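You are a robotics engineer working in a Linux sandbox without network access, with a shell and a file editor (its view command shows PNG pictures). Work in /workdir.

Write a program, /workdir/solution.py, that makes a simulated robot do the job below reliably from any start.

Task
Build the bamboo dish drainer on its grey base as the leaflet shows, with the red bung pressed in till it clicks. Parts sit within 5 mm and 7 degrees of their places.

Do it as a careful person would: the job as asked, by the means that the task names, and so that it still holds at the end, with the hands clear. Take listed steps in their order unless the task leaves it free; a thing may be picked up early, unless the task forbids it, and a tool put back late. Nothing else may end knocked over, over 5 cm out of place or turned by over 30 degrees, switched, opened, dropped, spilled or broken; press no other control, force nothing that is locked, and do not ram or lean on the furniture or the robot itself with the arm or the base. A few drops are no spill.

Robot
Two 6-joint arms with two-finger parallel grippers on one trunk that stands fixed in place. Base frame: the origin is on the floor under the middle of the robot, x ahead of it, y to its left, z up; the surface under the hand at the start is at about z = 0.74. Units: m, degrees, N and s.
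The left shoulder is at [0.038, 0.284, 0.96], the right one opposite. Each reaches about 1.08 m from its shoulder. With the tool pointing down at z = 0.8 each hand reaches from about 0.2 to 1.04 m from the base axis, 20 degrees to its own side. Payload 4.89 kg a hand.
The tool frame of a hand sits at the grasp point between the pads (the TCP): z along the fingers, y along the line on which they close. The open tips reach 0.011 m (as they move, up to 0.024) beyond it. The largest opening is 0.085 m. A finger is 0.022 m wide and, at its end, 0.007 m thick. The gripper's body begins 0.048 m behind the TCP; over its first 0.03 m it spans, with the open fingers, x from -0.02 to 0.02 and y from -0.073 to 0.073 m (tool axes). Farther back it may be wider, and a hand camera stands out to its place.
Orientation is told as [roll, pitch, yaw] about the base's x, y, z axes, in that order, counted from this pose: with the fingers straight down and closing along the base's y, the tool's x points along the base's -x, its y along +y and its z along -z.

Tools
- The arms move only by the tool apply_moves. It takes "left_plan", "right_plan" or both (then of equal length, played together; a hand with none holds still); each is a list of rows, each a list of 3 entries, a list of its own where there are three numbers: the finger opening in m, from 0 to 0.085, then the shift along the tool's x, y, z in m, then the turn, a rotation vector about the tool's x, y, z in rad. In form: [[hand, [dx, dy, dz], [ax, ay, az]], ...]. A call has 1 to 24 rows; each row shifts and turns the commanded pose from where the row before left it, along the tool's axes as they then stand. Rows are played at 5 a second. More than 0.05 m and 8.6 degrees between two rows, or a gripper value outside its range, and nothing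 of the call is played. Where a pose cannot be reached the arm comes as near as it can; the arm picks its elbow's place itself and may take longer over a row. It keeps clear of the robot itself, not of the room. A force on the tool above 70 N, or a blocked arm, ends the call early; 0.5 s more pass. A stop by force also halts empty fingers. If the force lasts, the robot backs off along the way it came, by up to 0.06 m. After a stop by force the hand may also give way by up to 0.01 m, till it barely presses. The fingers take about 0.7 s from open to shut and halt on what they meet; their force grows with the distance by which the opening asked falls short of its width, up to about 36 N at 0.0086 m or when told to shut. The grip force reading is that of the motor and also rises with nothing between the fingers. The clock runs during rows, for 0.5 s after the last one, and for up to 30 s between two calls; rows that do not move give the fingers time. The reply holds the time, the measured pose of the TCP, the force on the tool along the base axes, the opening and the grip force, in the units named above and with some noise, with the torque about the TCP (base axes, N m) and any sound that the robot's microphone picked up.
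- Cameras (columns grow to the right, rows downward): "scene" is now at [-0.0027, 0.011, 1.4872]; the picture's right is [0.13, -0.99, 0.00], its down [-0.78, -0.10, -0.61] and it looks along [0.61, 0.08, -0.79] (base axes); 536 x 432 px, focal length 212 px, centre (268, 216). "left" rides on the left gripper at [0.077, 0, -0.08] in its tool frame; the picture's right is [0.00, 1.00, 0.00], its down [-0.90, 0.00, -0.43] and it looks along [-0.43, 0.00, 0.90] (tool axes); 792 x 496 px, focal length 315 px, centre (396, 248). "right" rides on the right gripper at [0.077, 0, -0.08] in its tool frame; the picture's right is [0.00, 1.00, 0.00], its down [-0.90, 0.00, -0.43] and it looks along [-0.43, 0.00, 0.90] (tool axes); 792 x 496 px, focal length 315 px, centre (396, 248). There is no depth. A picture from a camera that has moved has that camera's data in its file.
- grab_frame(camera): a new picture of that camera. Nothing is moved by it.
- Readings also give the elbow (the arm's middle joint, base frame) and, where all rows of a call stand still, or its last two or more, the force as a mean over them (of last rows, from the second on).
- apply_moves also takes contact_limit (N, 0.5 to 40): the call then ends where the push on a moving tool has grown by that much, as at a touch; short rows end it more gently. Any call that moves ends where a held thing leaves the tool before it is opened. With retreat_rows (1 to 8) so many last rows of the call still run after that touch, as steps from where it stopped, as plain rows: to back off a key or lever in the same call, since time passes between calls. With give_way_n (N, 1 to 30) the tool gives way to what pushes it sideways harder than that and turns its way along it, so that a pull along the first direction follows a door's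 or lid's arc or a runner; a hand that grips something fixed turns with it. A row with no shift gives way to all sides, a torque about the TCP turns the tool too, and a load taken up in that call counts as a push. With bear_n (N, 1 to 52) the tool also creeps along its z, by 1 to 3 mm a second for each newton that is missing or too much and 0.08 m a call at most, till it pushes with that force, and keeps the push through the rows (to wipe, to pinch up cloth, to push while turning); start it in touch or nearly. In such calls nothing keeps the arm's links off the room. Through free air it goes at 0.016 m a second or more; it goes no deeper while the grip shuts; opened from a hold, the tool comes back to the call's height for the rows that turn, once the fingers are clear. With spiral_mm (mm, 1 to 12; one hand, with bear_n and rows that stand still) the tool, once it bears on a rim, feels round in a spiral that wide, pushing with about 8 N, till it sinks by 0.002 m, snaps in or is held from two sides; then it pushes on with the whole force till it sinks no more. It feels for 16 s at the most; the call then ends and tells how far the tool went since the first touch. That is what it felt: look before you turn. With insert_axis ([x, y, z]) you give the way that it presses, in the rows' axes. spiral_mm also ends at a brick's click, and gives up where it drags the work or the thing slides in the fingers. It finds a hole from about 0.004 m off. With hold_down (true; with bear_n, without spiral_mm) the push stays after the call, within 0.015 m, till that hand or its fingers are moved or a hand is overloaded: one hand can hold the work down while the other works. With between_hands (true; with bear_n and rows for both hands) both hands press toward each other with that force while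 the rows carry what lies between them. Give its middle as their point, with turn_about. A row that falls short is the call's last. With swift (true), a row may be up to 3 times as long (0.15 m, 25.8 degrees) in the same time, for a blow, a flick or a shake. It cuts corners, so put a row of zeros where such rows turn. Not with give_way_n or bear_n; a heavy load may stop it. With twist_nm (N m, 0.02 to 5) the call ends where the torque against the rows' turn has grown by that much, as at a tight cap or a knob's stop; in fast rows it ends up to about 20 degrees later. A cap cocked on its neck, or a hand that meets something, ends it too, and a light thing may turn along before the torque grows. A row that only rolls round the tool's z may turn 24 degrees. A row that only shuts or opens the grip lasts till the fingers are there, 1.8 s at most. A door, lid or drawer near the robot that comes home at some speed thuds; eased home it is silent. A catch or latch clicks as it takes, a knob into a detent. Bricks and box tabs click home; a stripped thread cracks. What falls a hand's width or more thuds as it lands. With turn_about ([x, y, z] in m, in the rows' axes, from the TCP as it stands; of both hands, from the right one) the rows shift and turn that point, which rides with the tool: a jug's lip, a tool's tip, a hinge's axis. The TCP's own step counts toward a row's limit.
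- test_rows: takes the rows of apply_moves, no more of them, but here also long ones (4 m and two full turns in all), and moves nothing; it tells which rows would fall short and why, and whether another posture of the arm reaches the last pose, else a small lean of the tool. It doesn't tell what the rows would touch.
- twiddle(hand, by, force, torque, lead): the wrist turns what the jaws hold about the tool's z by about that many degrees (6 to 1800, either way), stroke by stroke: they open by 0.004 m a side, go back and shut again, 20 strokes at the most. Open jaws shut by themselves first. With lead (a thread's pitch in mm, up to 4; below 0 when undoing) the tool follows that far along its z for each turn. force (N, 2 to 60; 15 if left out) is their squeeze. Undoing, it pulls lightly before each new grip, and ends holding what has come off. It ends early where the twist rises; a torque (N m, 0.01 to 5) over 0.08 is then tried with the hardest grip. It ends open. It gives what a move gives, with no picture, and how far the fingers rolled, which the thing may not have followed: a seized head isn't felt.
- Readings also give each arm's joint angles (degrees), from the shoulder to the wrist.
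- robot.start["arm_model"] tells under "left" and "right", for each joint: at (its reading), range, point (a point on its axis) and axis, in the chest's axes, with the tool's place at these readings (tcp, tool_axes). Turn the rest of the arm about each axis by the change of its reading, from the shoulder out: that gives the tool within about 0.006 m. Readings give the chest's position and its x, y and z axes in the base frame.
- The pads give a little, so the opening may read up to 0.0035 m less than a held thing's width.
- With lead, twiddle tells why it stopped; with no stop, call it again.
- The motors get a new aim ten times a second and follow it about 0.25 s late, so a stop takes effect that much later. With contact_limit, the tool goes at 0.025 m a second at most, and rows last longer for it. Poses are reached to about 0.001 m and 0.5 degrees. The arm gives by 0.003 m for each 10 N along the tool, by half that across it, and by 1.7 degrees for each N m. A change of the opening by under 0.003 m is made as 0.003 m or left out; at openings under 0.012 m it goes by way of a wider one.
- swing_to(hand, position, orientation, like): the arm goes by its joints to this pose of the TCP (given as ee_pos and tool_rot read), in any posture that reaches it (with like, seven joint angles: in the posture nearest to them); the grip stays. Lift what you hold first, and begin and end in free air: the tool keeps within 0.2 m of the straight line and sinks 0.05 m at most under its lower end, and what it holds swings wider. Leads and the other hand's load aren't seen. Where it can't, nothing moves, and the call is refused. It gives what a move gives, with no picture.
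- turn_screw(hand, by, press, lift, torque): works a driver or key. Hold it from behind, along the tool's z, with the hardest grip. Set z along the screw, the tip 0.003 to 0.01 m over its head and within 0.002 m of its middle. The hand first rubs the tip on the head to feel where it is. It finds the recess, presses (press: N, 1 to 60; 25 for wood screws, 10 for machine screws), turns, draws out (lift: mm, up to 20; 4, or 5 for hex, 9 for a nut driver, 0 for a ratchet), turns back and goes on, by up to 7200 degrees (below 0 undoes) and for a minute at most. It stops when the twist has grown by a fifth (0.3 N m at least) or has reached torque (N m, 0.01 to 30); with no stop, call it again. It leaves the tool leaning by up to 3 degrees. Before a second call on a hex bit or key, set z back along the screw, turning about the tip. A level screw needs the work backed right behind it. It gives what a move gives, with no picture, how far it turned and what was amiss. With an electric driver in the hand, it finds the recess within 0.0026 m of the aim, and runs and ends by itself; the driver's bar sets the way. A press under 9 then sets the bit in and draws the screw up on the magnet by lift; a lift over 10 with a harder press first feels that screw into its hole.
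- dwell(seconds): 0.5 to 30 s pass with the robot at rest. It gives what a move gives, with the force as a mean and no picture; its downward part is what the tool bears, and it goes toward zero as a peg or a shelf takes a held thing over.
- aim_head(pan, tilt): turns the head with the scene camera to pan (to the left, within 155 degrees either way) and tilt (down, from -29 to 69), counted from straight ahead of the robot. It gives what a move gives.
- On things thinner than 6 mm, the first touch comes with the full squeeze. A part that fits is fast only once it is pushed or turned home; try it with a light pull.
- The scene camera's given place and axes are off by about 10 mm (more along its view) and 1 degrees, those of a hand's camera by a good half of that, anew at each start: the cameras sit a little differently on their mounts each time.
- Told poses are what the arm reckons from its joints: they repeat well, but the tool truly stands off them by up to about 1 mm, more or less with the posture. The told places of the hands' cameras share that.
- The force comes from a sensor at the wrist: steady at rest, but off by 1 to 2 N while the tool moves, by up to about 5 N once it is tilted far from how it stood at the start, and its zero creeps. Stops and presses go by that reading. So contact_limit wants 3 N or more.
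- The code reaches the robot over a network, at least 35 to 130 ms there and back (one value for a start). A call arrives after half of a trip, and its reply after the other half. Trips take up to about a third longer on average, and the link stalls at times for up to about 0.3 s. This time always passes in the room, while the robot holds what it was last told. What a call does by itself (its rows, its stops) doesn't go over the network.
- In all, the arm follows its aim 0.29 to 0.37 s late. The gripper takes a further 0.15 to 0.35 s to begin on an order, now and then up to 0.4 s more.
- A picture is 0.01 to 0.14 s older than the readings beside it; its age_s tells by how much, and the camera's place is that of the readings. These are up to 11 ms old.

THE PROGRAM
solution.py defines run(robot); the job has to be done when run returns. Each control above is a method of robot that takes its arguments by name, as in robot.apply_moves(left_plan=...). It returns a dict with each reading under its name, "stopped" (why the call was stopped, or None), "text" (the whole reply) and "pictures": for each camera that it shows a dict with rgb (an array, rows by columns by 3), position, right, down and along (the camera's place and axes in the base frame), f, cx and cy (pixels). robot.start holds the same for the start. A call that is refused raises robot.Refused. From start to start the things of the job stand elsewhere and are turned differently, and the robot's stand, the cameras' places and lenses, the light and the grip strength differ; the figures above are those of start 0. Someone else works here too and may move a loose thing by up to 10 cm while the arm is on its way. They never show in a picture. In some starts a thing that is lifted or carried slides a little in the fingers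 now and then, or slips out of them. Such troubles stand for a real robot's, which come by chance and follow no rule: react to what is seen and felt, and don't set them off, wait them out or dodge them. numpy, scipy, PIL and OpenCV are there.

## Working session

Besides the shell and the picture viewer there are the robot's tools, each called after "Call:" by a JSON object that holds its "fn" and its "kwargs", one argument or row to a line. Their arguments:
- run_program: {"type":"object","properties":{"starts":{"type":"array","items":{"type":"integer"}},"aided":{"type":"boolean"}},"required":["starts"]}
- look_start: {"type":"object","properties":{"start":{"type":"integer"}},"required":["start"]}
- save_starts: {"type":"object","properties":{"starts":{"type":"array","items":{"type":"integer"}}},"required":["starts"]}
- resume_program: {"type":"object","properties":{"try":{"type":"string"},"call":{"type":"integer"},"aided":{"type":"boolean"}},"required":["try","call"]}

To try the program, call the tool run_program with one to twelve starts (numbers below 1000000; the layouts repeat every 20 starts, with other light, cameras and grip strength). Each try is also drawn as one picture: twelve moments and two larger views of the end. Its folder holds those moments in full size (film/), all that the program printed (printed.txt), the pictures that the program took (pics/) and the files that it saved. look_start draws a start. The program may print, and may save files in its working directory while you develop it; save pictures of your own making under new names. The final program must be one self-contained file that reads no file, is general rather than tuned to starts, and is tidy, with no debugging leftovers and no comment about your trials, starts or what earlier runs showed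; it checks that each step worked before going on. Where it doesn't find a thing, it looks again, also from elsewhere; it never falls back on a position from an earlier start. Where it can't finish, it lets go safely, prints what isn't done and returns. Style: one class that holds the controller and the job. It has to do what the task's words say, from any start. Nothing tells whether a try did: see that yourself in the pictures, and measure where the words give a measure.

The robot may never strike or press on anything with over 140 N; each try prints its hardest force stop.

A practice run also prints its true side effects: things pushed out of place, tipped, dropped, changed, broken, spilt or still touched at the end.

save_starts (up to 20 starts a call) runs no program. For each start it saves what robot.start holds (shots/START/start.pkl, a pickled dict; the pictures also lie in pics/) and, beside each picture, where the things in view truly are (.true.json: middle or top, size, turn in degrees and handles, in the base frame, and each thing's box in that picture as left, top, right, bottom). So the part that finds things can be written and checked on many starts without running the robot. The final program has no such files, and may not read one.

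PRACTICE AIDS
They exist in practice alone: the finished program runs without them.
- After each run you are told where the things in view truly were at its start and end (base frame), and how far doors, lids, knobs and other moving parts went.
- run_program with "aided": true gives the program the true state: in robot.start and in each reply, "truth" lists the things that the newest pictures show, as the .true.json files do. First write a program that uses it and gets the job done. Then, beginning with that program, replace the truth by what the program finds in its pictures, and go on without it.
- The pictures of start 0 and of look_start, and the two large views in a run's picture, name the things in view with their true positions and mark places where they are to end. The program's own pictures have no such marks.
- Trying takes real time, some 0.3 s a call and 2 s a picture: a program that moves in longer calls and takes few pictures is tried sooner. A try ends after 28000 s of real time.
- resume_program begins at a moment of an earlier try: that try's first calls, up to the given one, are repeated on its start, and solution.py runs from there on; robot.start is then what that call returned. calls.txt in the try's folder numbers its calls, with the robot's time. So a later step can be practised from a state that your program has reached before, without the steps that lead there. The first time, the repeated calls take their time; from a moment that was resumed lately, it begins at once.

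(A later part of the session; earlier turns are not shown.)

```bash
cd /workdir; cat src/d_sight.py
```

```text
# ---------------------------------------------------------------- pictures

def camera_pose(picture):
    axes = np.transpose([picture[key] for key in ("right", "down", "along")])
    return make_pose(Rotation.from_matrix(axes).as_matrix(), picture["position"])


def disc(size):
    return cv2.getStructuringElement(cv2.MORPH_ELLIPSE, (size, size))


def hidden(eye, points, boxes, margin=1.2 * MM):
    """Which points lie behind one of the (pose, half size) boxes."""
    if not boxes or not len(points):
        return np.zeros(len(points), bool)
    poses, half = np.array([b[0] for b in boxes]), np.array([b[1] for b in boxes]) + margin
    start = np.einsum("mji,mj->mi", poses[:, :3, :3], eye - poses[:, :3, 3])
    outside = (abs(start) > half).any(1)
    rays = (points - eye) @ poses[outside, :3, :3] + 1e-12
    near, far = ((s * half - start)[outside, None] / rays for s in (-1, 1))
    enter, leave = np.minimum(near, far).max(2), np.maximum(near, far).min(2)
    return ((enter < leave) & (enter < 1) & (enter > 0)).any(0)


class View:
    """A picture, with the pose and the opening of the hand that took it."""

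    def __init__(self, picture, mount, hand=None, tool=np.eye(4), gap=FULL_OPEN):
        self.rgb = cv2.GaussianBlur(picture["rgb"].astype(np.float32), (0, 0), 0.6)
        self.focal, self.centre = picture["f"], np.array([picture["cx"], picture["cy"]]) - 0.5
        self.mount, self.hand, self.tool, self.gap = mount, hand, tool, gap
        self.hand_boxes = [(tool @ pose, half) for pose, half in hand_boxes(gap)] if hand else []

    @property
    def camera(self):
        return self.tool @ self.mount

    def project(self, points):
        local = carry_points(invert(self.camera), points)
        return local[..., :2] / np.maximum(local[..., 2:], 1e-3) * self.focal + self.centre

    def within(self, pixels, margin=0):
        size = np.array(self.rgb.shape[1::-1]) - 1
        return ((pixels >= margin) & (pixels <= size - margin)).all(-1)

    def sample(self, image, poses, points):
        """For each pose, the values of a picture-sized image where the points show; zero outside it."""
        relative = (invert(self.camera) @ poses).astype(np.float32)
        x, y, z = (relative[:, k, :3] @ np.float32(points).T + relative[:, k, 3:] for k in range(3))
        scale = np.float32(self.focal) / np.maximum(z, 1e-3)
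        column, row = np.float32(self.centre)
        return cv2.remap(image, x * scale + column, y * scale + row, cv2.INTER_LINEAR)

    def over_area(self, bench):
        """Which pixels look onto the working stretch of the bench."""
        camera = invert(bench) @ self.camera
        pixels = np.dstack(np.meshgrid(*map(np.arange, self.rgb.shape[1::-1])))
        rays = (pixels - self.centre) / self.focal @ camera[:3, :2].T + camera[:3, 2]
        spots = camera[:2, 3] + rays[..., :2] * camera[2, 3] / np.maximum(-rays[..., 2:], 1e-6)
        low, high = np.transpose([AREA_X, AREA_Y])
        return ((spots > low) & (spots < high)).all(2)

    def colours(self, middle, bench):
        """For each colour an image of votes from -1 to 1, judged against the white bench around middle."""
        grid = np.mgrid[-0.2:0.2:30j, -0.25:0.25:40j, 0:0:1j].reshape(3, -1).T + (*middle[:2], BENCH_HEIGHT)
        top = self.sample(self.rgb, np.eye(4)[None], grid)[0][self.within(self.project(grid))]
        white = np.median(top[top.min(1) >= np.percentile(top.min(1), 65)], 0) if len(top) else 200
        logs = np.log(self.rgb / white + 0.04)
        red, blue, level = logs[..., 0] - logs[..., 1], logs[..., 2] - logs[..., 1], logs.mean(2)
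        green, warm = (red < -0.13) & (blue < -0.04), (red - blue > 0.35) & (red > 0.04)
        dotted = cv2.morphologyEx(level, cv2.MORPH_BLACKHAT, disc(7)) > 0.08
        steel = (~green & ~warm & (dotted | (level < -0.6) | (level > 0.2))).astype(np.uint8)
        inside = self.over_area(bench)
        steel = cv2.morphologyEx(cv2.morphologyEx(steel, cv2.MORPH_CLOSE, disc(13)), cv2.MORPH_OPEN, disc(7)) * inside
        for contour in cv2.findContours(steel, cv2.RETR_EXTERNAL, cv2.CHAIN_APPROX_SIMPLE)[0]:
            if max(cv2.boundingRect(contour)[2:]) < 160:
                cv2.fillConvexPoly(steel, cv2.convexHull(contour), 1)
        grey = ~green & (cv2.blur(blue - red, (3, 3)) - 0.15 * level > 0.065)
        votes = {"green": 2.0 * green + warm - 1, "grey": 2.0 * grey + (warm & ~grey) - 1, "steel": 2.0 * steel - 1,
                 "red": 2.0 * (red > 0.65) - 1, "wood": 2.0 * (warm & (red <= 0.65)) - 1}
        return {colour: image * inside if colour in ("wood", "steel") else image for colour, image in votes.items()}

    def masked(self, votes, boxes):
        """The votes with none where the hand or one of the boxes shows."""
        image = votes.astype(np.float32)
        for pose, half in self.hand_boxes + boxes:
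            corners = carry_points(pose, CORNERS * (half + MM))
            if carry_points(invert(self.camera), corners)[:, 2].min() > 0.01:
                cv2.fillConvexPoly(image, cv2.convexHull(self.project(corners).round().astype(np.int32)), 0)
        return image

    def slopes(self):
        """How brightness and warmth change along the rows and down the columns."""
        rgb = cv2.GaussianBlur(self.rgb, (0, 0), 1.0)
        level, warmth = rgb.mean(2), rgb[..., 0] - rgb[..., 1:].mean(2)
        scale = cv2.blur(level, (9, 9)) + 40
        return np.dstack([np.gradient(image, axis=axis) / scale for image in (level, warmth) for axis in (1, 0)])

    def find_edges(self, pixels, normals, cue, reach):
        """Looks along each normal for an edge: how far off it lies, and how strong it is."""
        offsets = np.arange(-2 * round(2 * reach + 2), 2 * round(2 * reach + 2) + 1) / 2
        along = normals[:, None, ::-1] * (1, -1)
        grid = (pixels[:, None] + normals[:, None] * offsets[:, None]).astype(np.float32)
        profile = sum(cv2.remap(self.rgb, grid + np.float32(s * along), None, cv2.INTER_LINEAR,
                                borderMode=cv2.BORDER_REPLICATE) for s in (-1, 0, 1)) / 3
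        level = profile.mean(2)
        warmth = profile[..., 0] - profile[..., 1:].mean(2)
        scale = level.mean(1, keepdims=True) + 40
        change = np.linalg.norm(profile[:, 2:] - profile[:, :-2], axis=2) / np.sqrt(3) / scale
        brighter, warmer = ((v[:, 2:] - v[:, :-2]) / scale for v in (level, warmth))
        strength = edge_strength(cue[:, None], change, brighter, warmer)
        peak = (strength[:, 1:-1] >= strength[:, :-2]) & (strength[:, 1:-1] > strength[:, 2:])
        merit = np.sqrt(np.maximum(strength[:, 1:-1], 0)) * peak * np.exp(-0.5 * (offsets[2:-2] / reach) ** 2)
        rows, best = np.arange(len(pixels)), merit.argmax(1)
        before, top, after = (strength[rows, best + k] for k in range(3))
        offset = offsets[best + 2] + np.clip(0.25 * (before - after) / (before - 2 * top + after - 1e-9), -0.3, 0.3)
        return offset, np.where(merit[rows, best] > 0, top, 0)


def edge_strength(cue, change, brighter, warmer):
    return np.where(cue == 2, 0.5 * change + warmer, np.where(cue == 1, brighter, change))


class Sighting:
    """The edges of one shape in one view; the shape's pose is given in the frame of carrier."""

    def __init__(self, shape, pose, view, boxes=(), carrier=np.eye(4)):
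        self.view, self.carrier = view, carrier
        place = carrier @ pose
        points, along, side, cue = shape.outline(carry_points(invert(place), view.camera[:3, 3]), place[2, :3])
        world = carry_points(place, points)
        pixels = view.project(world)
        way = view.project(carry_points(place, points + 0.1 * MM * along)) - pixels
        normals = unit(way)[:, ::-1] * (1, -1)
        toward = view.project(carry_points(place, points + 0.1 * MM * side)) - pixels
        normals *= np.where(dot(normals, toward) < 0, -1, 1)[:, None]
        keep = view.within(pixels, 6) & ~hidden(view.camera[:3, 3], world, boxes)
        self.points, self.normals, self.cue = points[keep], normals[keep], cue[keep]

    def match(self, poses):
        """For each of many poses, the sum of how well the picture shows an edge at some of the points."""
        some = slice(None, None, len(self.points) // 200 + 1)
        if not len(self.points):
            return np.zeros(len(poses))
        slopes = self.view.sample(self.view.slopes, self.carrier @ poses, self.points[some])
        x, y = np.float32(self.normals[some]).T
        brighter, warmer = (slopes[..., k] * x + slopes[..., k + 1] * y for k in (0, 2))
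        strength = edge_strength(self.cue[some], np.sqrt(brighter ** 2 + 0.25 * warmer ** 2), brighter, warmer)
        return np.tanh(strength / 0.05).sum(1) * some.step

    def measure(self, pose, reach):
        """Per edge point: its miss in pixels, a weight, and the miss's slopes by shape and camera twist."""
        if not len(self.points):
            return np.zeros(0), np.zeros(0), np.zeros((0, 6)), np.zeros((0, 6))
        relative = invert(self.view.camera) @ self.carrier @ pose
        local = carry_points(relative, self.points)
        flat = local[:, :2] / local[:, 2:]
        miss, strength = self.view.find_edges(flat * self.view.focal + self.view.centre, self.normals, self.cue, reach)
        slope = np.c_[self.normals, -dot(self.normals, flat)] * self.view.focal / local[:, 2:]
        own = slope @ relative[:3, :3]
        weight = np.clip((strength - 0.008) / 0.04, 0, 1)
        return miss, weight, np.c_[own, np.cross(self.points, own)], -np.c_[slope, np.cross(local, slope)]


def robust(miss, weight, reach):
    """Weights of edge points; neighbours share their errors, so each counts for little."""
    return 0.5 * weight / (1 + (miss / (0.4 * reach)) ** 2)


def fit_pose(shape, pose, looks, spread, expected=None):
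    """Moves a shape onto its edges in the looks, each (view, boxes that may hide it, carrier).

    spread tells how far it may be from the expected pose, along and about the carrier's axes.
    Returns the pose, the number of edge points, the share of them that were met, and a proof from both.
    """
    expected = pose if expected is None else expected
    stiffness = np.diag(1 / np.square(spread))
    for step, reach in enumerate((4, 3, 2, 1.5, 1.5)):
        if step in (0, 2):
            sightings = [Sighting(shape, pose, *look) for look in looks]
        miss, weight, slopes, _ = (np.concatenate(c) for c in zip(*(s.measure(pose, reach) for s in sightings)))
        axes = np.kron(np.eye(2), pose[:3, :3])
        weighted = slopes.T * robust(miss, weight, reach)
        twist = np.linalg.solve(weighted @ slopes + axes.T @ stiffness @ axes,
                                weighted @ miss - axes.T @ stiffness @ pose_offset(pose, expected))
        pose = pose @ twist_pose(twist)
    met = (abs(miss - slopes @ twist) < 1.0) * np.minimum(2 * weight, 1)
    return SimpleNamespace(pose=pose, share=met.sum() / max(len(met), 1), count=len(met), proof=(met - 0.6).sum())


def climb(score, pose, spread, count):
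    """Tries random poses ever closer around the best so far; returns that pose and its score."""
    for shrink in (1, 0.5, 0.25, 0.1):
        twists = RANDOM.normal(size=(count if shrink == 1 else count // 4, 6)) * spread * shrink
        twists[0] = 0
        poses = make_pose(turn(twists[:, 3:]) @ pose[:3, :3], pose[:3, 3] + twists[:, :3])
        scores = score(poses)
        pose = poses[scores.argmax()]
    return pose, scores.max()


def seek_pose(shape, pose, looks, spread, count=2000):
    """Like fit_pose, for a shape that may be many pixels off."""
    sightings = [Sighting(shape, pose, *look) for look in looks]
    start = climb(lambda poses: sum(s.match(poses) for s in sightings), pose, spread, count)[0]
    return max((fit_pose(shape, p, looks, spread, pose) for p in (pose, start)), key=lambda fit: fit.share)


def guess_poses(shape, ballots, region, count):
    """The likeliest resting poses of a shape over the points region, from (view, votes) pairs."""

    def likeness(poses, points):
        votes = np.array([view.sample(image, poses, points) for view, image in ballots])
        seen = abs(votes).sum(0)
        return (np.maximum(1.5 * votes.sum(0) - 0.5 * seen, -seen) / np.maximum(seen, min(2, len(ballots)))).mean(1)

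    guesses = []
    for rest in shape.rests:
        inner, outer, height = shape.probes(rest)

        def score(poses):
            return likeness(poses, inner) - 0.5 * likeness(poses, outer)

        centres = region + height * EZ
        core = inner @ rest.T
        core[:, :2] *= 0.8 * min(core[:, :2].std(0)) / max(core[:, :2].std(0))
        merit = likeness(make_pose(pos=centres), core[:20])
        centres = centres[np.argsort(-merit)[:min(700, (merit > 0.2).sum())]]
        yaws = [0.0] if shape.is_round and abs(rest[2, 2]) > 0.99 else np.arange(0, np.pi, 10 * DEG)
        if not len(centres):
            continue
        poses = make_pose(turn(np.outer(yaws, EZ))[:, None] @ rest, centres).reshape(-1, 4, 4)
        scores = score(poses)
        for _ in range(count):
            if scores.max() < 0.3:
                break
            best = poses[scores.argmax()]
            guesses.append(climb(score, best, freedom(shape) * (4, 4, 2, 10, 10, 70) * MM, 600))
            alike = abs(poses[:, :3, :3] - best[:3, :3]).max((1, 2)) < 0.4
            apart = abs((poses[:, :3, 3] - best[:3, 3]) @ best[:3, :3]) / (0.4 * (shape.high - shape.low) + 0.004)
            scores[alike & (apart.max(1) < 1)] = -np.inf
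    return sorted(guesses, key=lambda guess: -guess[1])


def calibrate(views, tray):
    """Tunes the views' camera mounts in place, on the finger pads and the tray; returns the tray's pose."""
    mounts = {view.hand: view.mount for view in views}
    columns = {hand: slice(6 + 6 * k, 12 + 6 * k) for k, hand in enumerate(mounts)}
    spread = np.r_[0.02, 0.02, 0.003, 0.001, 0.001, 0.1, np.tile([0.005] * 3 + [0.01] * 3, len(mounts))]
    moved = np.zeros(len(spread))
    for reach in (6, 5, 4, 3, 2, 1.5, 1.5, 1.2):
        normal, pull = np.diag(spread ** -2), -moved * spread ** -2
        for view in views:
            for shape, pose, look in ((TRAY, tray, (view, view.hand_boxes)),
                                      (PadShape(view.gap), np.eye(4), (view, (), view.tool))):
                miss, weight, by_shape, by_camera = Sighting(shape, pose, *look).measure(pose, reach)
                slopes = np.zeros((len(miss), len(spread)))
                slopes[:, :6], slopes[:, columns[view.hand]] = by_shape * (shape is TRAY), by_camera
                weighted = slopes.T * robust(miss, weight, reach)
                normal, pull = normal + weighted @ slopes, pull + weighted @ miss
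        step = np.linalg.solve(normal, pull)
        moved, tray = moved + step, tray @ twist_pose(step[:6])
        for hand, mount in mounts.items():
            mount[:] = mount @ twist_pose(step[columns[hand]])
    return tray
```

```bash
cd /workdir; cat src/e_job.py
```

```text
# ---------------------------------------------------------------- the job

PARKED = {"left": (0.36, 0.33, 1.10), "right": (0.36, -0.40, 1.10)}
SETTLED = np.array([1.5 * MM, 1.5 * MM, 0.4 * MM, 0.3 * DEG, 0.3 * DEG, 1 * DEG])
NUDGED = np.array([5 * MM, 5 * MM, 1.5 * MM, 1 * DEG, 1 * DEG, 3 * DEG])
GRIPPED = np.array([1 * MM, 0.3 * MM, 1 * MM, 0.3 * DEG, 1 * DEG, 0.3 * DEG])
SLID = np.array([4 * MM, 0.3 * MM, 7 * MM, 0.3 * DEG, 5 * DEG, 0.3 * DEG])
MARGINS = (7 * MM, 4 * MM, 2.5 * MM)
SLACKS = ((0, 0), (0, 4), (-12, 0), (12, 0), (-12, 4), (12, 4), (-24, 1.5), (24, 1.5))
FEELERS = [radius * MM * turn(angle * DEG * EZ)[0] for radius, angles in
           ((0, [0]), (0.9, range(0, 360, 90)), (1.6, range(45, 360, 90))) for angle in angles]


DBG = []


class Mishap(Exception):
    """A step did not work; the text tells what was noticed."""


class Thing:
    def __init__(self, shape, pose):
        self.shape, self.pose = shape, pose

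    @property
    def centre(self):
        return self.pose[:3, 3]

    def points(self, spacing=0.005):
        return carry_points(self.pose, self.shape.skin(spacing))


class DrainerBuilder:
    """Moves one hand at a time, and keeps track of where everything on the bench is."""

    def __init__(self, robot):
        self.robot, self.readings = robot, robot.start
        self.aims = {hand: self.tool(hand) for hand in HANDS}
        self.openings = dict.fromkeys(HANDS, FULL_OPEN)
        self.mounts = {hand: invert(self.tool(hand)) @ camera_pose(robot.start["pictures"][hand]) for hand in HANDS}
        self.hand, self.parked = "left", set()
        self.tray, self.bench, self.things, self.held = None, None, [], None
        self.leads, self.clicked, self.whim = [], False, 0

    # ------------------------------------------------------------ moving

    def tool(self, hand=None):
        """The measured pose of a hand."""
        hand = hand or self.hand
        rot = Rotation.from_euler("xyz", self.readings[hand + "_tool_rot"], degrees=True).as_matrix()
        return make_pose(rot @ TOOL_DOWN, self.readings[hand + "_ee_pos"])

    @property
    def aim(self):
        return self.aims[self.hand]

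    @property
    def gap(self):
        return self.readings[self.hand + "_finger_gap"]

    def move(self, poses, rest=0, step=0.045, **options):
        """Takes the tool through the poses in straight lines; returns why it stopped, if it did."""
        path = [self.aim]
        for pose in poses:
            start, offset = path[-1], pose_offset(pose, path[-1])
            count = int(max(np.linalg.norm(offset[:3]) / step, np.linalg.norm(offset[3:]) / 0.14)) + 1
            path += [make_pose(turn(offset[3:] * share) @ start[:3, :3], start[:3, 3] + offset[:3] * share)
                     for share in np.arange(1, count + 1) / count]
        path += [path[-1]] * rest
        steps = [invert(before) @ after for before, after in zip(path, path[1:])]
        rows = [[float(self.openings[self.hand]), s[:3, 3].tolist(), turn_vector(s[:3, :3]).tolist()] for s in steps]
        self.parked.discard(self.hand)
        for first in range(0, len(rows), 24):
            self.readings = self.robot.apply_moves(**{self.hand + "_plan": rows[first:first + 24]}, **options)
            if self.readings["stopped"]:
                break
        stopped = self.readings["stopped"]
        self.aims[self.hand] = self.tool() if stopped or "bear_n" in options else path[-1]
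        if self.held and self.gap < self.held.grip.width - 0.005:
            name, self.held = self.held.shape.name, None
            self.leads.append(self.tool()[:3, 3])
            raise Mishap(f"the {name} has left the fingers")
        return stopped

    def glide(self, poses, **options):
        """A move that nothing should stop."""
        stopped = self.move(poses, **options)
        if stopped:
            self.leads.append(self.tool()[:3, 3])
            raise Mishap(stopped)

    def set_opening(self, opening):
        self.openings[self.hand] = min(opening, FULL_OPEN)
        self.move([], rest=1)

    def obstacles(self, but=None):
        """Points on all that a hand must keep off."""
        points = np.vstack([carry_points(self.bench, FENCE)] + [t.points() for t in self.things if t is not but])
        return points[points[:, 2] > self.tray.centre[2] + 2 * MM]

    def level(self, points):
        """The height of the bench, or of what lies flat on it, under each point."""
        heights = np.full(len(points), self.bench[2, 3])
        for thing in self.things:
            if thing.shape in FLAT:
                over = (abs(carry_points(invert(thing.pose), points)) < thing.shape.high)[:, :2].all(1)
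                heights += over * FLAT[thing.shape]
        return heights

    def arm_room(self, balls, points=None):
        """How far the arm is from the wall, the bench and the points."""
        room = np.minimum(ARM_LIMIT + self.bench[1, 3] - balls[..., 1], balls[..., 2] - self.bench[2, 3] - 0.06).min(-1)
        if points is None:
            return room
        high = points[points[:, 2] > balls[:, 2].min() - 0.08]
        return np.min(np.linalg.norm(high - balls[:, None], axis=2) - 0.06, initial=room)

    def hand_room(self, tool, hull, points):
        """How far the hand is from the points and from what is under it."""
        corners = carry_points(tool, hull.corners)
        return min(hull.room(tool, points), (corners[:, 2] - self.level(corners)).min())

    def room(self, tool, hull, points):
        return min(self.hand_room(tool, hull, points), self.arm_room(arm_posture(self.hand, tool).balls, points))

    def route(self, target):
        """The lowest way across from above the hand to above the target that leaves room, or the roomiest."""
        boxes = hand_boxes(self.gap) + hand_boxes(max(self.openings[self.hand], self.gap))[:4]
        hull = Hull(boxes + (self.held.shape.boxes(self.held.pose) if self.held else []))
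        points, across, best = self.obstacles(), sweep(self.hand, self.aim, target), (-1, None)
        for height in np.arange(across[:, 2, 3].min(), self.bench[2, 3] + 0.42, 0.015):
            across[:, 2, 3] = np.maximum(across[:, 2, 3], height)
            if (arm_posture(self.hand, across).span < 0.812).all():
                room = min(self.hand_room(tool, hull, points) for tool in across)
                if room > best[0] + MM:
                    best = room, across.copy()
                if room > 0.9 * AMPLE_ROOM:
                    break
        if best[0] < 2 * MM:
            raise Mishap("there is no free way for the hand")
        for tool in best[1][1:-1]:
            tool[1, 3] += 1.3 * min(self.arm_room(arm_posture(self.hand, tool).balls) - 0.01, 0)
        return best[1]

    def travel(self, target, descend=True):
        """Up, across and down to the target, ending at rest."""
        across = self.route(target)
        up = [across[0]] * 2 if across[0][2, 3] > self.aim[2, 3] + MM else []
        down = [across[-1], target] if descend and across[-1][2, 3] > target[2, 3] + MM else []
        self.glide([*up, *across[1:], *down], rest=2)

    def park(self):
        if self.hand not in self.parked:
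            self.travel(make_pose(TOOL_DOWN, PARKED[self.hand]))
            self.parked.add(self.hand)

    def use(self, hand):
        """Makes this the working hand, with the other one out of its way."""
        self.hand = HANDS[1 - HANDS.index(hand)]
        self.park()
        self.hand = hand

    def hands_for(self, point):
        """Both hands, the one on that side of the tray first."""
        return HANDS if point[1] > self.tray.centre[1] + 0.1 else HANDS[::-1]

    # ------------------------------------------------------------ looking

    def look(self):
        """A picture by the working hand, which is at rest in free air."""
        tool = self.tool()
        if (abs(pose_offset(tool, self.aim)) > (MM, MM, MM, 0.006, 0.006, 0.006)).any():
            self.aims[self.hand] = tool
        picture = self.robot.grab_frame(camera=self.hand)["pictures"][self.hand]
        return View(picture, self.mounts[self.hand], self.hand, tool, self.gap)

    def look_around(self, middle, distance, openings=(FULL_OPEN,) * 3):
        """Pictures of a point from up to three sides."""
        mount, points, views = self.mounts[self.hand], self.obstacles(), []
        sight = mount[:3, :3] @ unit(np.array([0, -0.19, 1]))
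        bearing = arm_posture(self.hand, make_pose(TOOL_DOWN, middle)).bearing
        for side, opening in zip((-1, 0, 1), openings):
            for swing, slant in ((70, 20), (55, 30), (40, 40), (70, 5), (35, 20), (35, 0)):
                rot = turn((bearing + side * swing * DEG) * EZ) @ TOOL_DOWN
                rot = rot @ turn((np.arctan2(-sight[0], sight[2]) - slant * DEG) * EY)
                tool = make_pose(rot, middle - rot @ (distance * sight + mount[:3, 3]))
                if arm_posture(self.hand, tool).possible and self.room(tool, hand_hull(FULL_OPEN), points) > 0.018:
                    self.openings[self.hand] = opening
                    self.travel(tool)
                    views.append(self.look())
                    break
        return views

    def looks(self, views, but=None):
        """The views, each with the boxes that may hide a thing in it."""
        others = [b for t in self.things if t is not but for b in t.shape.boxes(t.pose)]
        return [(view, view.hand_boxes + others
                 + (self.held.shape.boxes(view.tool @ self.held.pose) if self.held else [])) for view in views]

    def patch(self, middle, radius):
        """A grid of points around middle, on the bench or on what lies flat on it."""
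        grid = np.mgrid[AREA_X[0]:AREA_X[1] + 0.03:0.005, AREA_Y[0]:AREA_Y[1]:0.005, 0:1].reshape(3, -1).T
        grid = carry_points(self.bench, grid)
        grid = grid[np.linalg.norm((grid - middle)[:, :2], axis=1) < radius]
        grid[:, 2] = self.level(grid)
        return grid

    def find_tray(self):
        """Finds the tray roughly with the head's camera, turning the head if need be."""
        region = np.mgrid[0.3:0.95:0.01, -0.4:0.5:0.01, 0:1].reshape(3, -1).T + BENCH_HEIGHT * EZ
        picture = self.robot.start["pictures"]["scene"]
        for pan in (0, 15, -15, None):
            view = View(picture, camera_pose(picture))
            guesses = guess_poses(TRAY, [(view, view.masked(view.colours((0.6, 0), make_pose(pos=(0.6, 0, BENCH_HEIGHT)))["grey"], []))], region, 2)
            if guesses and guesses[0][1] > 0.8:
                pose = guesses[0][0]
                self.tray = Thing(TRAY, make_pose(turn(wrap(2 * heading(pose)) / 2 * EZ), (*pose[:2, 3], BENCH_HEIGHT)))
                self.things, self.bench = [self.tray], self.tray.pose
                return
            if pan is not None:
                self.readings = self.robot.aim_head(pan=pan, tilt=50)
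                picture = self.robot.grab_frame(camera="scene")["pictures"]["scene"]
        raise Mishap("the base is nowhere to be seen")

    def calibrate_cameras(self):
        """Finds how each camera sits on its hand, and with that the tray's true place."""
        views = []
        for hand in HANDS[::-1]:
            self.use(hand)
            mount = self.mounts[hand]
            own = self.look_around(self.tray.centre, 0.29, (FULL_OPEN, 0.05, 0.025))
            pads = seek_pose(PadShape(own[0].gap), np.eye(4), [(own[0], (), own[0].tool)],
                             np.repeat([8 * MM, 0.3 * DEG], 3), 20000)
            mount[:] = invert(pads.pose) @ mount
            spread = np.array([0.012, 0.012, MM, 0.001, 0.001, 0.03])
            fits = [seek_pose(TRAY, self.tray.pose @ twin, self.looks(own[1:2], self.tray), spread, 6000)
                    for twin in TRAY.twins]
            self.tray.pose = calibrate(own, max(fits, key=lambda fit: fit.share).pose)
            views += own
        self.bench = self.tray.pose = calibrate(views, self.tray.pose)
        if min(fit_pose(TRAY, self.tray.pose, [look], SETTLED).share for look in self.looks(views, self.tray)) < 0.5:
            raise Mishap("the pictures of the base don't agree")

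    def at_rest(self, thing):
        """Its pose, put right in height and tilt if it plainly stands on its seat or on level ground."""
        pose, shape = thing.pose, thing.shape
        up = np.sign(pose[2, 2]) * pose[:3, 2]
        if shape in FLAT or angle_between(up, EZ) > 3 * DEG:
            return pose
        if self.on_tray(thing):
            height = self.tray.centre[2] + next(place for place in PLACES if place.shape is shape).pose[2, 3]
        else:
            height = self.level(thing.centre[None])[0] - shape.low[2]
        if abs(height - pose[2, 3]) > 3.5 * MM:
            return pose
        return make_pose(turn_between(up, EZ) @ pose[:3, :3], (*pose[:2, 3], height))

    def review(self, views, middle, radius):
        """Measures the things around middle anew, and forgets those that are no longer there."""
        for thing in list(self.things):
            shape = thing.shape
            if np.linalg.norm((thing.points() - middle)[:, :2], axis=1).min() > radius:
                continue
            if shape.colour == "green" and len(views) < 2:
                continue
            looks = self.looks(views, thing)
            fit = fit_pose(shape, thing.pose, looks, SETTLED * freedom(shape), self.at_rest(thing))
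            if fit.count >= 30 and fit.share < 0.6:
                wider = seek_pose(shape, thing.pose, looks, NUDGED * freedom(shape))
                fit = wider if wider.share > fit.share + 0.15 else fit
            DBG.append(("review", shape.name, fit.share, fit.count, pose_offset(fit.pose, thing.pose)))
            if fit.count >= 30 and fit.share >= 0.45:
                change = fit.pose @ invert(thing.pose)
                for rider in self.riders() if thing is self.tray else [thing]:
                    rider.pose = change @ rider.pose
            elif fit.count >= 40 and thing is not self.tray:
                self.things.remove(thing)
                self.leads.append(thing.centre)

    def riders(self):
        """The tray and what is on it."""
        return [thing for thing in self.things if self.on_tray(thing)]

    def on_tray(self, thing):
        return (abs(carry_points(invert(self.tray.pose), thing.centre)) < TRAY.high)[:2].all()

    def missing(self, shape):
        return STOCK[shape] - sum(thing.shape is shape for thing in self.things + [self.held] if thing)

    def survey(self, middle, distance=0.45):
        """Looks the bench over around middle, and adds what it finds there to the known things."""
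        middle = np.r_[middle[:2], self.tray.centre[2]]
        self.use(self.hands_for(middle)[0])
        views = self.look_around(middle, distance)
        self.review(views, middle, 0.45 * distance)
        colours = [view.colours(middle, self.bench) for view in views]
        for shapes in ((RACK, MAT), (RAIL, FOOT), (POST, PEG), (CUP, BUNG)):
            misses = 0
            while views and misses < 2:
                misses += not self.discover(shapes, views, colours, middle, 0.65 * distance)

    def discover(self, shapes, views, colours, middle, radius):
        """Adds the things of these shapes that the views show and that aren't known yet; tells whether any."""
        known = [b for t in self.things if t.shape not in FLAT for b in t.shape.boxes(t.pose)]
        looks, fits, count, wanted = self.looks(views), [], len(self.things), sum(map(self.missing, shapes))
        for shape in filter(self.missing, shapes):
            ballots = [(view, view.masked(votes[shape.colour], known)) for view, votes in zip(views, colours)]
            for pose, score in guess_poses(shape, ballots, self.patch(middle, radius), wanted + 3):
                for half_turn in range(1 if shape is PEG or shape.is_round and abs(pose[2, 2]) > 0.95 else 2):
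                    start = make_pose(turn(half_turn * np.pi * EZ) @ pose[:3, :3], pose[:3, 3])
                    fits.append((shape, seek_pose(shape, start, looks, NUDGED * freedom(shape), 1000)))
        for shape, fit in sorted(fits, key=lambda f: -f[1].proof):
            if self.missing(shape) and fit.share > 0.45 and not self.overlaps(Thing(shape, fit.pose)):
                again = seek_pose(shape, fit.pose, self.looks(views), NUDGED * freedom(shape) * (1, 1, 2, 2, 2, 1), 6000)
                fit = max(fit, again, key=lambda f: f.proof)
                if fit.proof > 35 and not self.overlaps(Thing(shape, fit.pose)):
                    self.things.append(Thing(shape, self.at_rest(Thing(shape, fit.pose))))
                    DBG.append((shape.name, fit.share, fit.count, fit.pose, views[0].hand))
        return len(self.things) > count

    def overlaps(self, thing):
        """Whether a thing would be in the bench or in another thing."""
        points = thing.points()
        return points[:, 2].min() < self.bench[2, 3] - 3.5 * MM or any(
            other.shape.contains(carry_points(invert(other.pose), points), 1.5 * MM).mean() > 0.25
            for other in self.things if (other.shape in FLAT) == (thing.shape in FLAT))

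    def find_everything(self):
        """Surveys wherever something was amiss, and then the whole bench, till nothing is missing."""
        leads, self.leads = self.leads, []
        if leads:
            self.survey(np.mean(leads[-1:], 0), 0.36)
        for x, y in ((-0.04, 0.38), (-0.04, -0.37), (-0.03, 0), (0.04, -0.3), (-0.12, -0.45), (-0.1, 0.45)):
            if any(self.missing(shape) for shape in STOCK):
                self.survey(carry_points(self.bench, (x, y, 0)))
        self.leads = []
```

```bash
cd /workdir; cat src/f_plan.py src/g_work.py
```

```text
    # ------------------------------------------------------------ planning

    def occupant(self, place):
        """The thing that sits in a place, if any."""
        for thing in self.things:
            if thing.shape is place.shape:
                offset = pose_offset(thing.pose, thing.shape.aligned(self.tray.pose @ place.pose, thing.pose))
                if (np.linalg.norm(offset[:3]) < 4.5 * MM and abs(offset[2]) < 3 * MM
                        and np.linalg.norm(offset[3:]) < 6 * DEG):
                    return thing
        return None

    def seat(self, place):
        """Where a part has to go to fit the notches or the hole that take it, as they stand now."""
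        pose = self.tray.pose @ place.pose
        if place.shape not in JOINTS:
            return pose
        carrier, joints = JOINTS[place.shape]
        carriers = [self.occupant(other) for other in PLACES if other.shape is carrier]
        if not all(carriers):
            raise Mishap(f"a {carrier.name} is out of its place")
        points = np.vstack([carry_points(thing.pose, joints) for thing in carriers])
        points[:, 2] = pose[2, 3]
        across = abs((points - pose[:3, 3]) @ pose[:3, :3]) * (place.shape is not RAIL, 1, 0)
        points = points[across.max(1) < 0.012]
        way = unit(points[-1] - points[0]) if len(points) > 1 else pose[:3, 0]
        return make_pose(turn_between(pose[:3, 0], way * np.sign(way @ pose[:3, 0])) @ pose[:3, :3], points.mean(0))

    def strain(self, hand, tools, widths):
        """How awkward tool poses are for an arm; infinite where it can't take them or rise from them."""
        here, above = arm_posture(hand, tools), arm_posture(hand, shifted(tools, 0.12 * EZ))
        lean, room = angle_between(tools[..., :3, 2], -EZ), self.arm_room(here.balls)
        cost = (lean / (28 * DEG)) ** 2 + (here.roll / (130 * DEG)) ** 4 + np.maximum(above.span - 0.76, 0) / 0.02
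        cost += np.maximum(0.025 - room, 0) / 0.006 + self.whim * RANDOM.random(cost.shape)
        for row, width in enumerate(widths):
            lowest = (tools[row, :, 2, :3] @ hand_hull(width).corners.T).min(1) + tools[row, :, 2, 3]
            cost[row, lowest < self.bench[2, 3] + MM] = np.inf
        return np.where(here.possible & above.possible & (lean < 68 * DEG) & (room > 0.006), cost, np.inf)

    def crowding(self, hand, tool, width, points):
        """What it costs to stand so near other things, and the best opening there."""
        shut = self.hand_room(tool, hand_hull(width), points)
        best = np.inf, FULL_OPEN
        if shut < MM or self.arm_room(arm_posture(hand, tool).balls, points) < 0.006:
            return best
        for rank, margin in enumerate(MARGINS):
            opening = round(width + 2 * margin, 4)
            room = min(shut, self.hand_room(tool, hand_hull(opening), points))
            if room > MM and 0.7 * rank < best[0]:
                best = min(best, (0.7 * rank + 4 * max(1 - room / 0.007, 0) ** 2, opening))
        return best

    def plan(self, hand, thing, goals, options, goal_costs=0):
        """The easiest of the grips in options for bringing a thing to one of the goal poses, or None.

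        Stances are checked for room only once they are the easiest ones left.
        """
        if thing.shape.is_round and thing is not self.held:
            thing.pose = thing.pose @ make_pose(turn(np.arctan2(thing.pose[2, 1], thing.pose[2, 0]) * EZ))
        starts = [thing.pose] if thing is self.held else thing.pose @ thing.shape.twins
        points, widths = self.obstacles(thing), [grip.width for grip in options]
        tools = [np.array(poses) @ np.array([grip.tool for grip in options])[:, None] for poses in (starts, goals)]
        costs = [self.strain(hand, tools[0], widths) + [[grip.cost] for grip in options],
                 self.strain(hand, tools[1], widths) + goal_costs]
        if thing is self.held:
            costs[0][:] = 0
        near = [points[cKDTree(np.array(poses)[:, :2, 3]).query(points[:, :2])[0] < 0.3] for poses in (starts, goals)]
        totals, openings, best = costs[0].min(1) + costs[1].min(1), {}, SimpleNamespace(cost=np.inf)
        while totals.min() < best.cost - len(openings) / 500 and len(openings) < 6000:
            row = totals.argmin()
            columns = [cost[row].argmin() for cost in costs]
            for end, column in enumerate(columns):
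                if (end, row, column) not in openings and (end or thing is not self.held):
                    cost, openings[end, row, column] = self.crowding(hand, tools[end][row, column], widths[row], near[end])
                    costs[end][row, column] += cost
                    if cost == np.inf:
                        break
            totals[row] = costs[0][row].min() + costs[1][row].min()
            cost = costs[0][row, columns[0]] + costs[1][row, columns[1]]
            if cost < best.cost:
                best = SimpleNamespace(
                    cost=cost, hand=hand, thing=thing, grip=options[row], twin=thing.shape.twins[columns[0]],
                    goal=goals[columns[1]], openings=[openings.get((end, row, columns[end])) for end in (0, 1)])
        return best if best.cost < np.inf else None

    def clearings(self, thing, rest, slacks=SLACKS[:1]):
        """Poses in which a thing could be let go to rest so, well away from all else, and their costs.

        With a slack it is let go some degrees askew or some mm high, and rights itself.
        """
        shape, (x, y) = thing.shape, np.mgrid[AREA_X[0]:AREA_X[1]:42j, AREA_Y[0]:AREA_Y[1]:120j]
        grid = carry_points(self.bench, np.dstack([x, y, 0 * x]))
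        spots = grid[1:-1, 1:-1].reshape(-1, 3)
        edges = [carry_points(t.pose, t.shape.edges[0]) if t.shape in FLAT else t.points()
                 for t in self.things if t is not thing]
        tree = cKDTree(np.vstack(edges + [grid[0], grid[-1], grid[:, 0], grid[:, -1]])[:, :2])
        footprint = np.linspace(shape.low, shape.high, 9) * (EZ if shape.is_round else EX) @ rest.T
        aside = spots[:, 1] - self.tray.centre[1]
        poses, costs = [], []
        for rot in turn(np.outer(np.arange(0, 360, 15) * DEG, EZ)):
            room = tree.query((spots[:, None] + footprint @ rot.T)[..., :2])[0].min(1) - shape.high[1]
            cost = np.maximum(0.045 - room, 0) / 0.012 + 2 * abs(aside) + np.where(room < 0.008, np.inf, 0)
            for zone in (aside < -0.2, abs(aside) <= 0.2, aside > 0.2):
                spot = np.flatnonzero(zone)[cost[zone].argmin()]
                for tilt, drop in slacks:
                    leaning = rot @ turn(tilt * DEG * (EY if shape.is_round else EX)) @ rest
                    height = self.level(spots[[spot]])[0] - (shape.skin(0.002) @ leaning[2]).min() + drop * MM
                    poses.append(make_pose(leaning, (*spots[spot, :2], height)))
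                    costs.append(cost[spot] + (abs(tilt) / 10 + drop / 4) ** 2)
        return np.array(poses), np.array(costs)

    def easiest(self, things, goals, options, goal_costs=0):
        """The first plan for one of the things that is easy, or else the easiest, or None."""
        plans = []
        for thing in things:
            for hand in self.hands_for(thing.centre):
                plan = self.plan(hand, thing, goals, options, goal_costs)
                if plan:
                    plan.cost += hand != self.hand
                    plans.append(plan)
                    if plan.cost < 2.5:
                        return plan
        return min(plans, key=lambda plan: plan.cost, default=None)

    def plan_filling(self, place):
        """A plan that sets a part into the place, or else one that brings a part nearer to that."""
        shape, seated = place.shape, [self.occupant(other) for other in PLACES]
        loose = sorted((t for t in self.things if t.shape is shape and t not in seated), key=lambda t: t.centre[0])
        loose = [thing for thing in loose if self.on_tray(thing)] or loose
        if not loose:
            raise Mishap(f"no {shape.name} is to be found")
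        plan = self.easiest(loose, self.seat(place) @ shape.twins, [grip for grip in grips(shape) if grip.firm])
        if plan:
            plan.place = place
            return plan
        for thing in loose:
            stages = [(turn_between(thing.pose[2, :3], EZ), SLACKS[:2])]
            if shape in (PEG, POST):
                stages = [(shape.rests[1], SLACKS[:2])]
            elif angle_between(thing.pose[:3, 2], EZ) > 30 * DEG:
                stages.insert(0, (shape.rests[0], SLACKS))
            for rest, slacks in stages:
                goals, costs = self.clearings(thing, rest, slacks)
                plan = self.easiest([thing], goals, grips(shape), costs)
                if plan:
                    plan.place = None
                    return plan
        raise Mishap(f"there is no way to grip a {shape.name}")

    # ------------------------------------------------------------ picking and placing

    def line_up(self, target, tolerance=0.2 * MM):
        """Goes to a target close by, and corrects the aim till the readings say that the hand is there."""
        self.glide([target], rest=2, step=0.01)
        for _ in range(3):
            error = target[:3, 3] - self.tool()[:3, 3]
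            DBG.append(("line", error))
            if np.linalg.norm(error) > 4 * MM:
                raise Mishap("the arm falls short of its aim")
            if np.linalg.norm(error[:2]) < tolerance:
                return
            self.glide([shifted(self.aim, 0.8 * error)], rest=1)

    def above(self, tool, thing):
        """The tool's pose, drawn back till the fingers are clear of the thing."""
        rise = thing.points()[:, 2].max() - tool[2, 3] + 0.04
        return shifted(tool, np.clip(rise, 0.03, 0.12) * way_out(tool))

    def pick(self, plan):
        thing, grip = plan.thing, plan.grip
        self.use(plan.hand)
        self.openings[self.hand] = plan.openings[0]
        self.travel(self.above(thing.pose @ plan.twin @ grip.tool, thing))
        self.review([self.look()], thing.centre, 0.04)
        if thing not in self.things:
            raise Mishap(f"the {thing.shape.name} is no longer where it was")
        tool = thing.pose @ plan.twin @ grip.tool
        self.line_up(self.above(tool, thing), 0.7 * MM)
        self.glide([tool], contact_limit=6)
        self.set_opening(0)
        if not -3.5 * MM < self.gap - grip.width < 2.5 * MM:
            self.leads.append(thing.centre)
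            self.set_opening(plan.openings[0])
            raise Mishap(f"the fingers have missed the {thing.shape.name}")
        self.things.remove(thing)
        miss = carry_points(invert(self.tool()), tool[:3, 3]) * (1, 0, 1)
        self.held, thing.grip, thing.pose = thing, grip, shifted(invert(grip.tool), miss)
        self.glide([shifted(self.aim, 0.02 * EZ)], contact_limit=15)

    def check_grip(self, view):
        """Measures how the held thing sits in the fingers."""
        held, looks = self.held, [(view, view.hand_boxes, view.tool)]
        fit = fit_pose(held.shape, held.pose, looks, GRIPPED)
        if fit.share < 0.85:
            slid = seek_pose(held.shape, held.pose, looks, SLID, 6000)
            fit = slid if slid.share > fit.share + 0.06 else fit
        DBG.append(("grip", held.shape.name, fit.share, fit.count, pose_offset(fit.pose, held.pose)))
        if fit.share > 0.4:
            held.pose = fit.pose

    def tool_for(self, goal):
        """The pose of the tool, near its present one, that puts the held thing at the goal."""
        return self.held.shape.aligned(goal, self.aim @ self.held.pose) @ invert(self.held.pose)

    def press(self, seated, force, beyond=2 * MM):
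        """Pushes straight down with about that force at most; returns how far the tool stays above seated."""
        drop = self.aim[2, 3] - seated[2, 3] + beyond
        self.move([shifted(self.aim, -drop * EZ)], step=max(drop / 14, MM), contact_limit=force)
        DBG.append(("press", self.tool()[:3, 3] - seated[:3, 3], self.readings[self.hand + "_force"], self.readings["stopped"]))
        return self.tool()[2, 3] - seated[2, 3]

    def push_in(self, place, seated):
        """Pushes the held part into its seat, feeling around for the way in; tells whether it went."""
        for offset in FEELERS:
            self.line_up(shifted(seated, (place.depth + 2.5 * MM) * EZ + offset))
            height = self.press(seated, 7)
            if 2 * MM < height < place.depth + 1.5 * MM:
                height = self.press(seated, 7)
            if height < (place.depth - 2.5 * MM if place.shape is BUNG else 2.5 * MM):
                return True
            self.glide([shifted(self.aim, (place.depth + 2.5 * MM - height) * EZ)], step=0.005)
        return False

    def set_in(self, plan):
        place = plan.place
        self.travel(shifted(plan.goal @ invert(self.held.pose), (place.depth + 0.025) * EZ))
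        for attempt in range(3):
            for height in (0.025, 0.007):
                if attempt or height < 0.025:
                    self.glide([shifted(self.tool_for(self.seat(place)), (place.depth + height) * EZ)], rest=2, step=0.01)
                view = self.look()
                self.check_grip(view)
                self.review([view], self.seat(place)[:3, 3], 0.11 if place.shape is RAIL else 0.03)
            seated = self.tool_for(self.seat(place))
            if self.push_in(place, seated):
                if place.shape is BUNG:
                    self.press(seated, 28, 0.012)
                    self.glide([shifted(self.tool(), 2 * MM * EZ)])
                self.let_go(plan.openings[1], self.seat(place))
                if not self.occupant(place):
                    raise Mishap(f"the {place.name} doesn't sit in its place")
                return
        raise Mishap(f"the {place.name} doesn't go in")

    def set_down(self, plan):
        """Puts the held thing down at a clearing."""
        self.travel(shifted(plan.goal @ invert(self.held.pose), 0.025 * EZ))
        self.check_grip(self.look())
        tool = self.tool_for(plan.goal)
        self.glide([shifted(tool, 0.008 * EZ)], step=0.01)
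        self.press(tool, 3, MM)
        upright = angle_between(plan.goal[:3, 2], EZ) < 30 * DEG
        self.let_go(plan.openings[1], make_pose(turn_between(plan.goal[:3, 2], EZ) @ plan.goal[:3, :3], plan.goal[:3, 3])
                    if upright else plan.goal)

    def let_go(self, opening, expected):
        """Opens the fingers, draws the hand back and looks where the thing has come to rest."""
        thing, self.held = self.held, None
        thing.pose = thing.shape.aligned(expected, self.tool() @ thing.pose)
        self.things.append(thing)
        self.set_opening(opening)
        self.glide([self.above(self.aim, thing)], rest=2, step=0.012)
        self.review([self.look()], thing.centre, 0.03)

    # ------------------------------------------------------------ the whole job

    def fill(self, place):
        plan = self.plan_filling(place)
        DBG.append(("plan", plan))
        self.pick(plan)
        (self.set_in if plan.place else self.set_down)(plan)

    def recover(self):
        """Gets the hand clear, and rid of what it holds."""
        self.aims[self.hand] = self.tool()
        self.move([shifted(self.aim, 0.05 * way_out(self.aim))], rest=2, step=0.012)
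        if self.held:
            thing = self.held
            goals, costs = self.clearings(thing, thing.shape.rests[thing.shape in (PEG, POST)], SLACKS)
            plan = self.plan(self.hand, thing, goals, [thing.grip], costs)
            if plan:
                self.set_down(plan)

    def open_places(self):
        return [place for place in PLACES if not self.occupant(place)]

    def build(self):
        self.find_tray()
        self.calibrate_cameras()
        tries, troubled, inspected = dict.fromkeys([place.name for place in PLACES], 0), True, False
        while not (inspected and not self.open_places()):
            try:
                if troubled or self.leads:
                    self.find_everything()
                    troubled = False
                if not self.open_places():
                    self.survey(self.tray.centre, 0.4)
                    inspected = True
                    continue
                place, inspected = self.open_places()[0], False
                tries[place.name] += 1
                if tries[place.name] > 7:
                    break
                self.whim = tries[place.name] - 1
                self.fill(place)
            except Mishap as mishap:
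                print("Trouble:", mishap)
                troubled = True
                self.recover()
        self.use(self.hand)
        self.park()
        print("Not done:", [place.name for place in self.open_places()])
```

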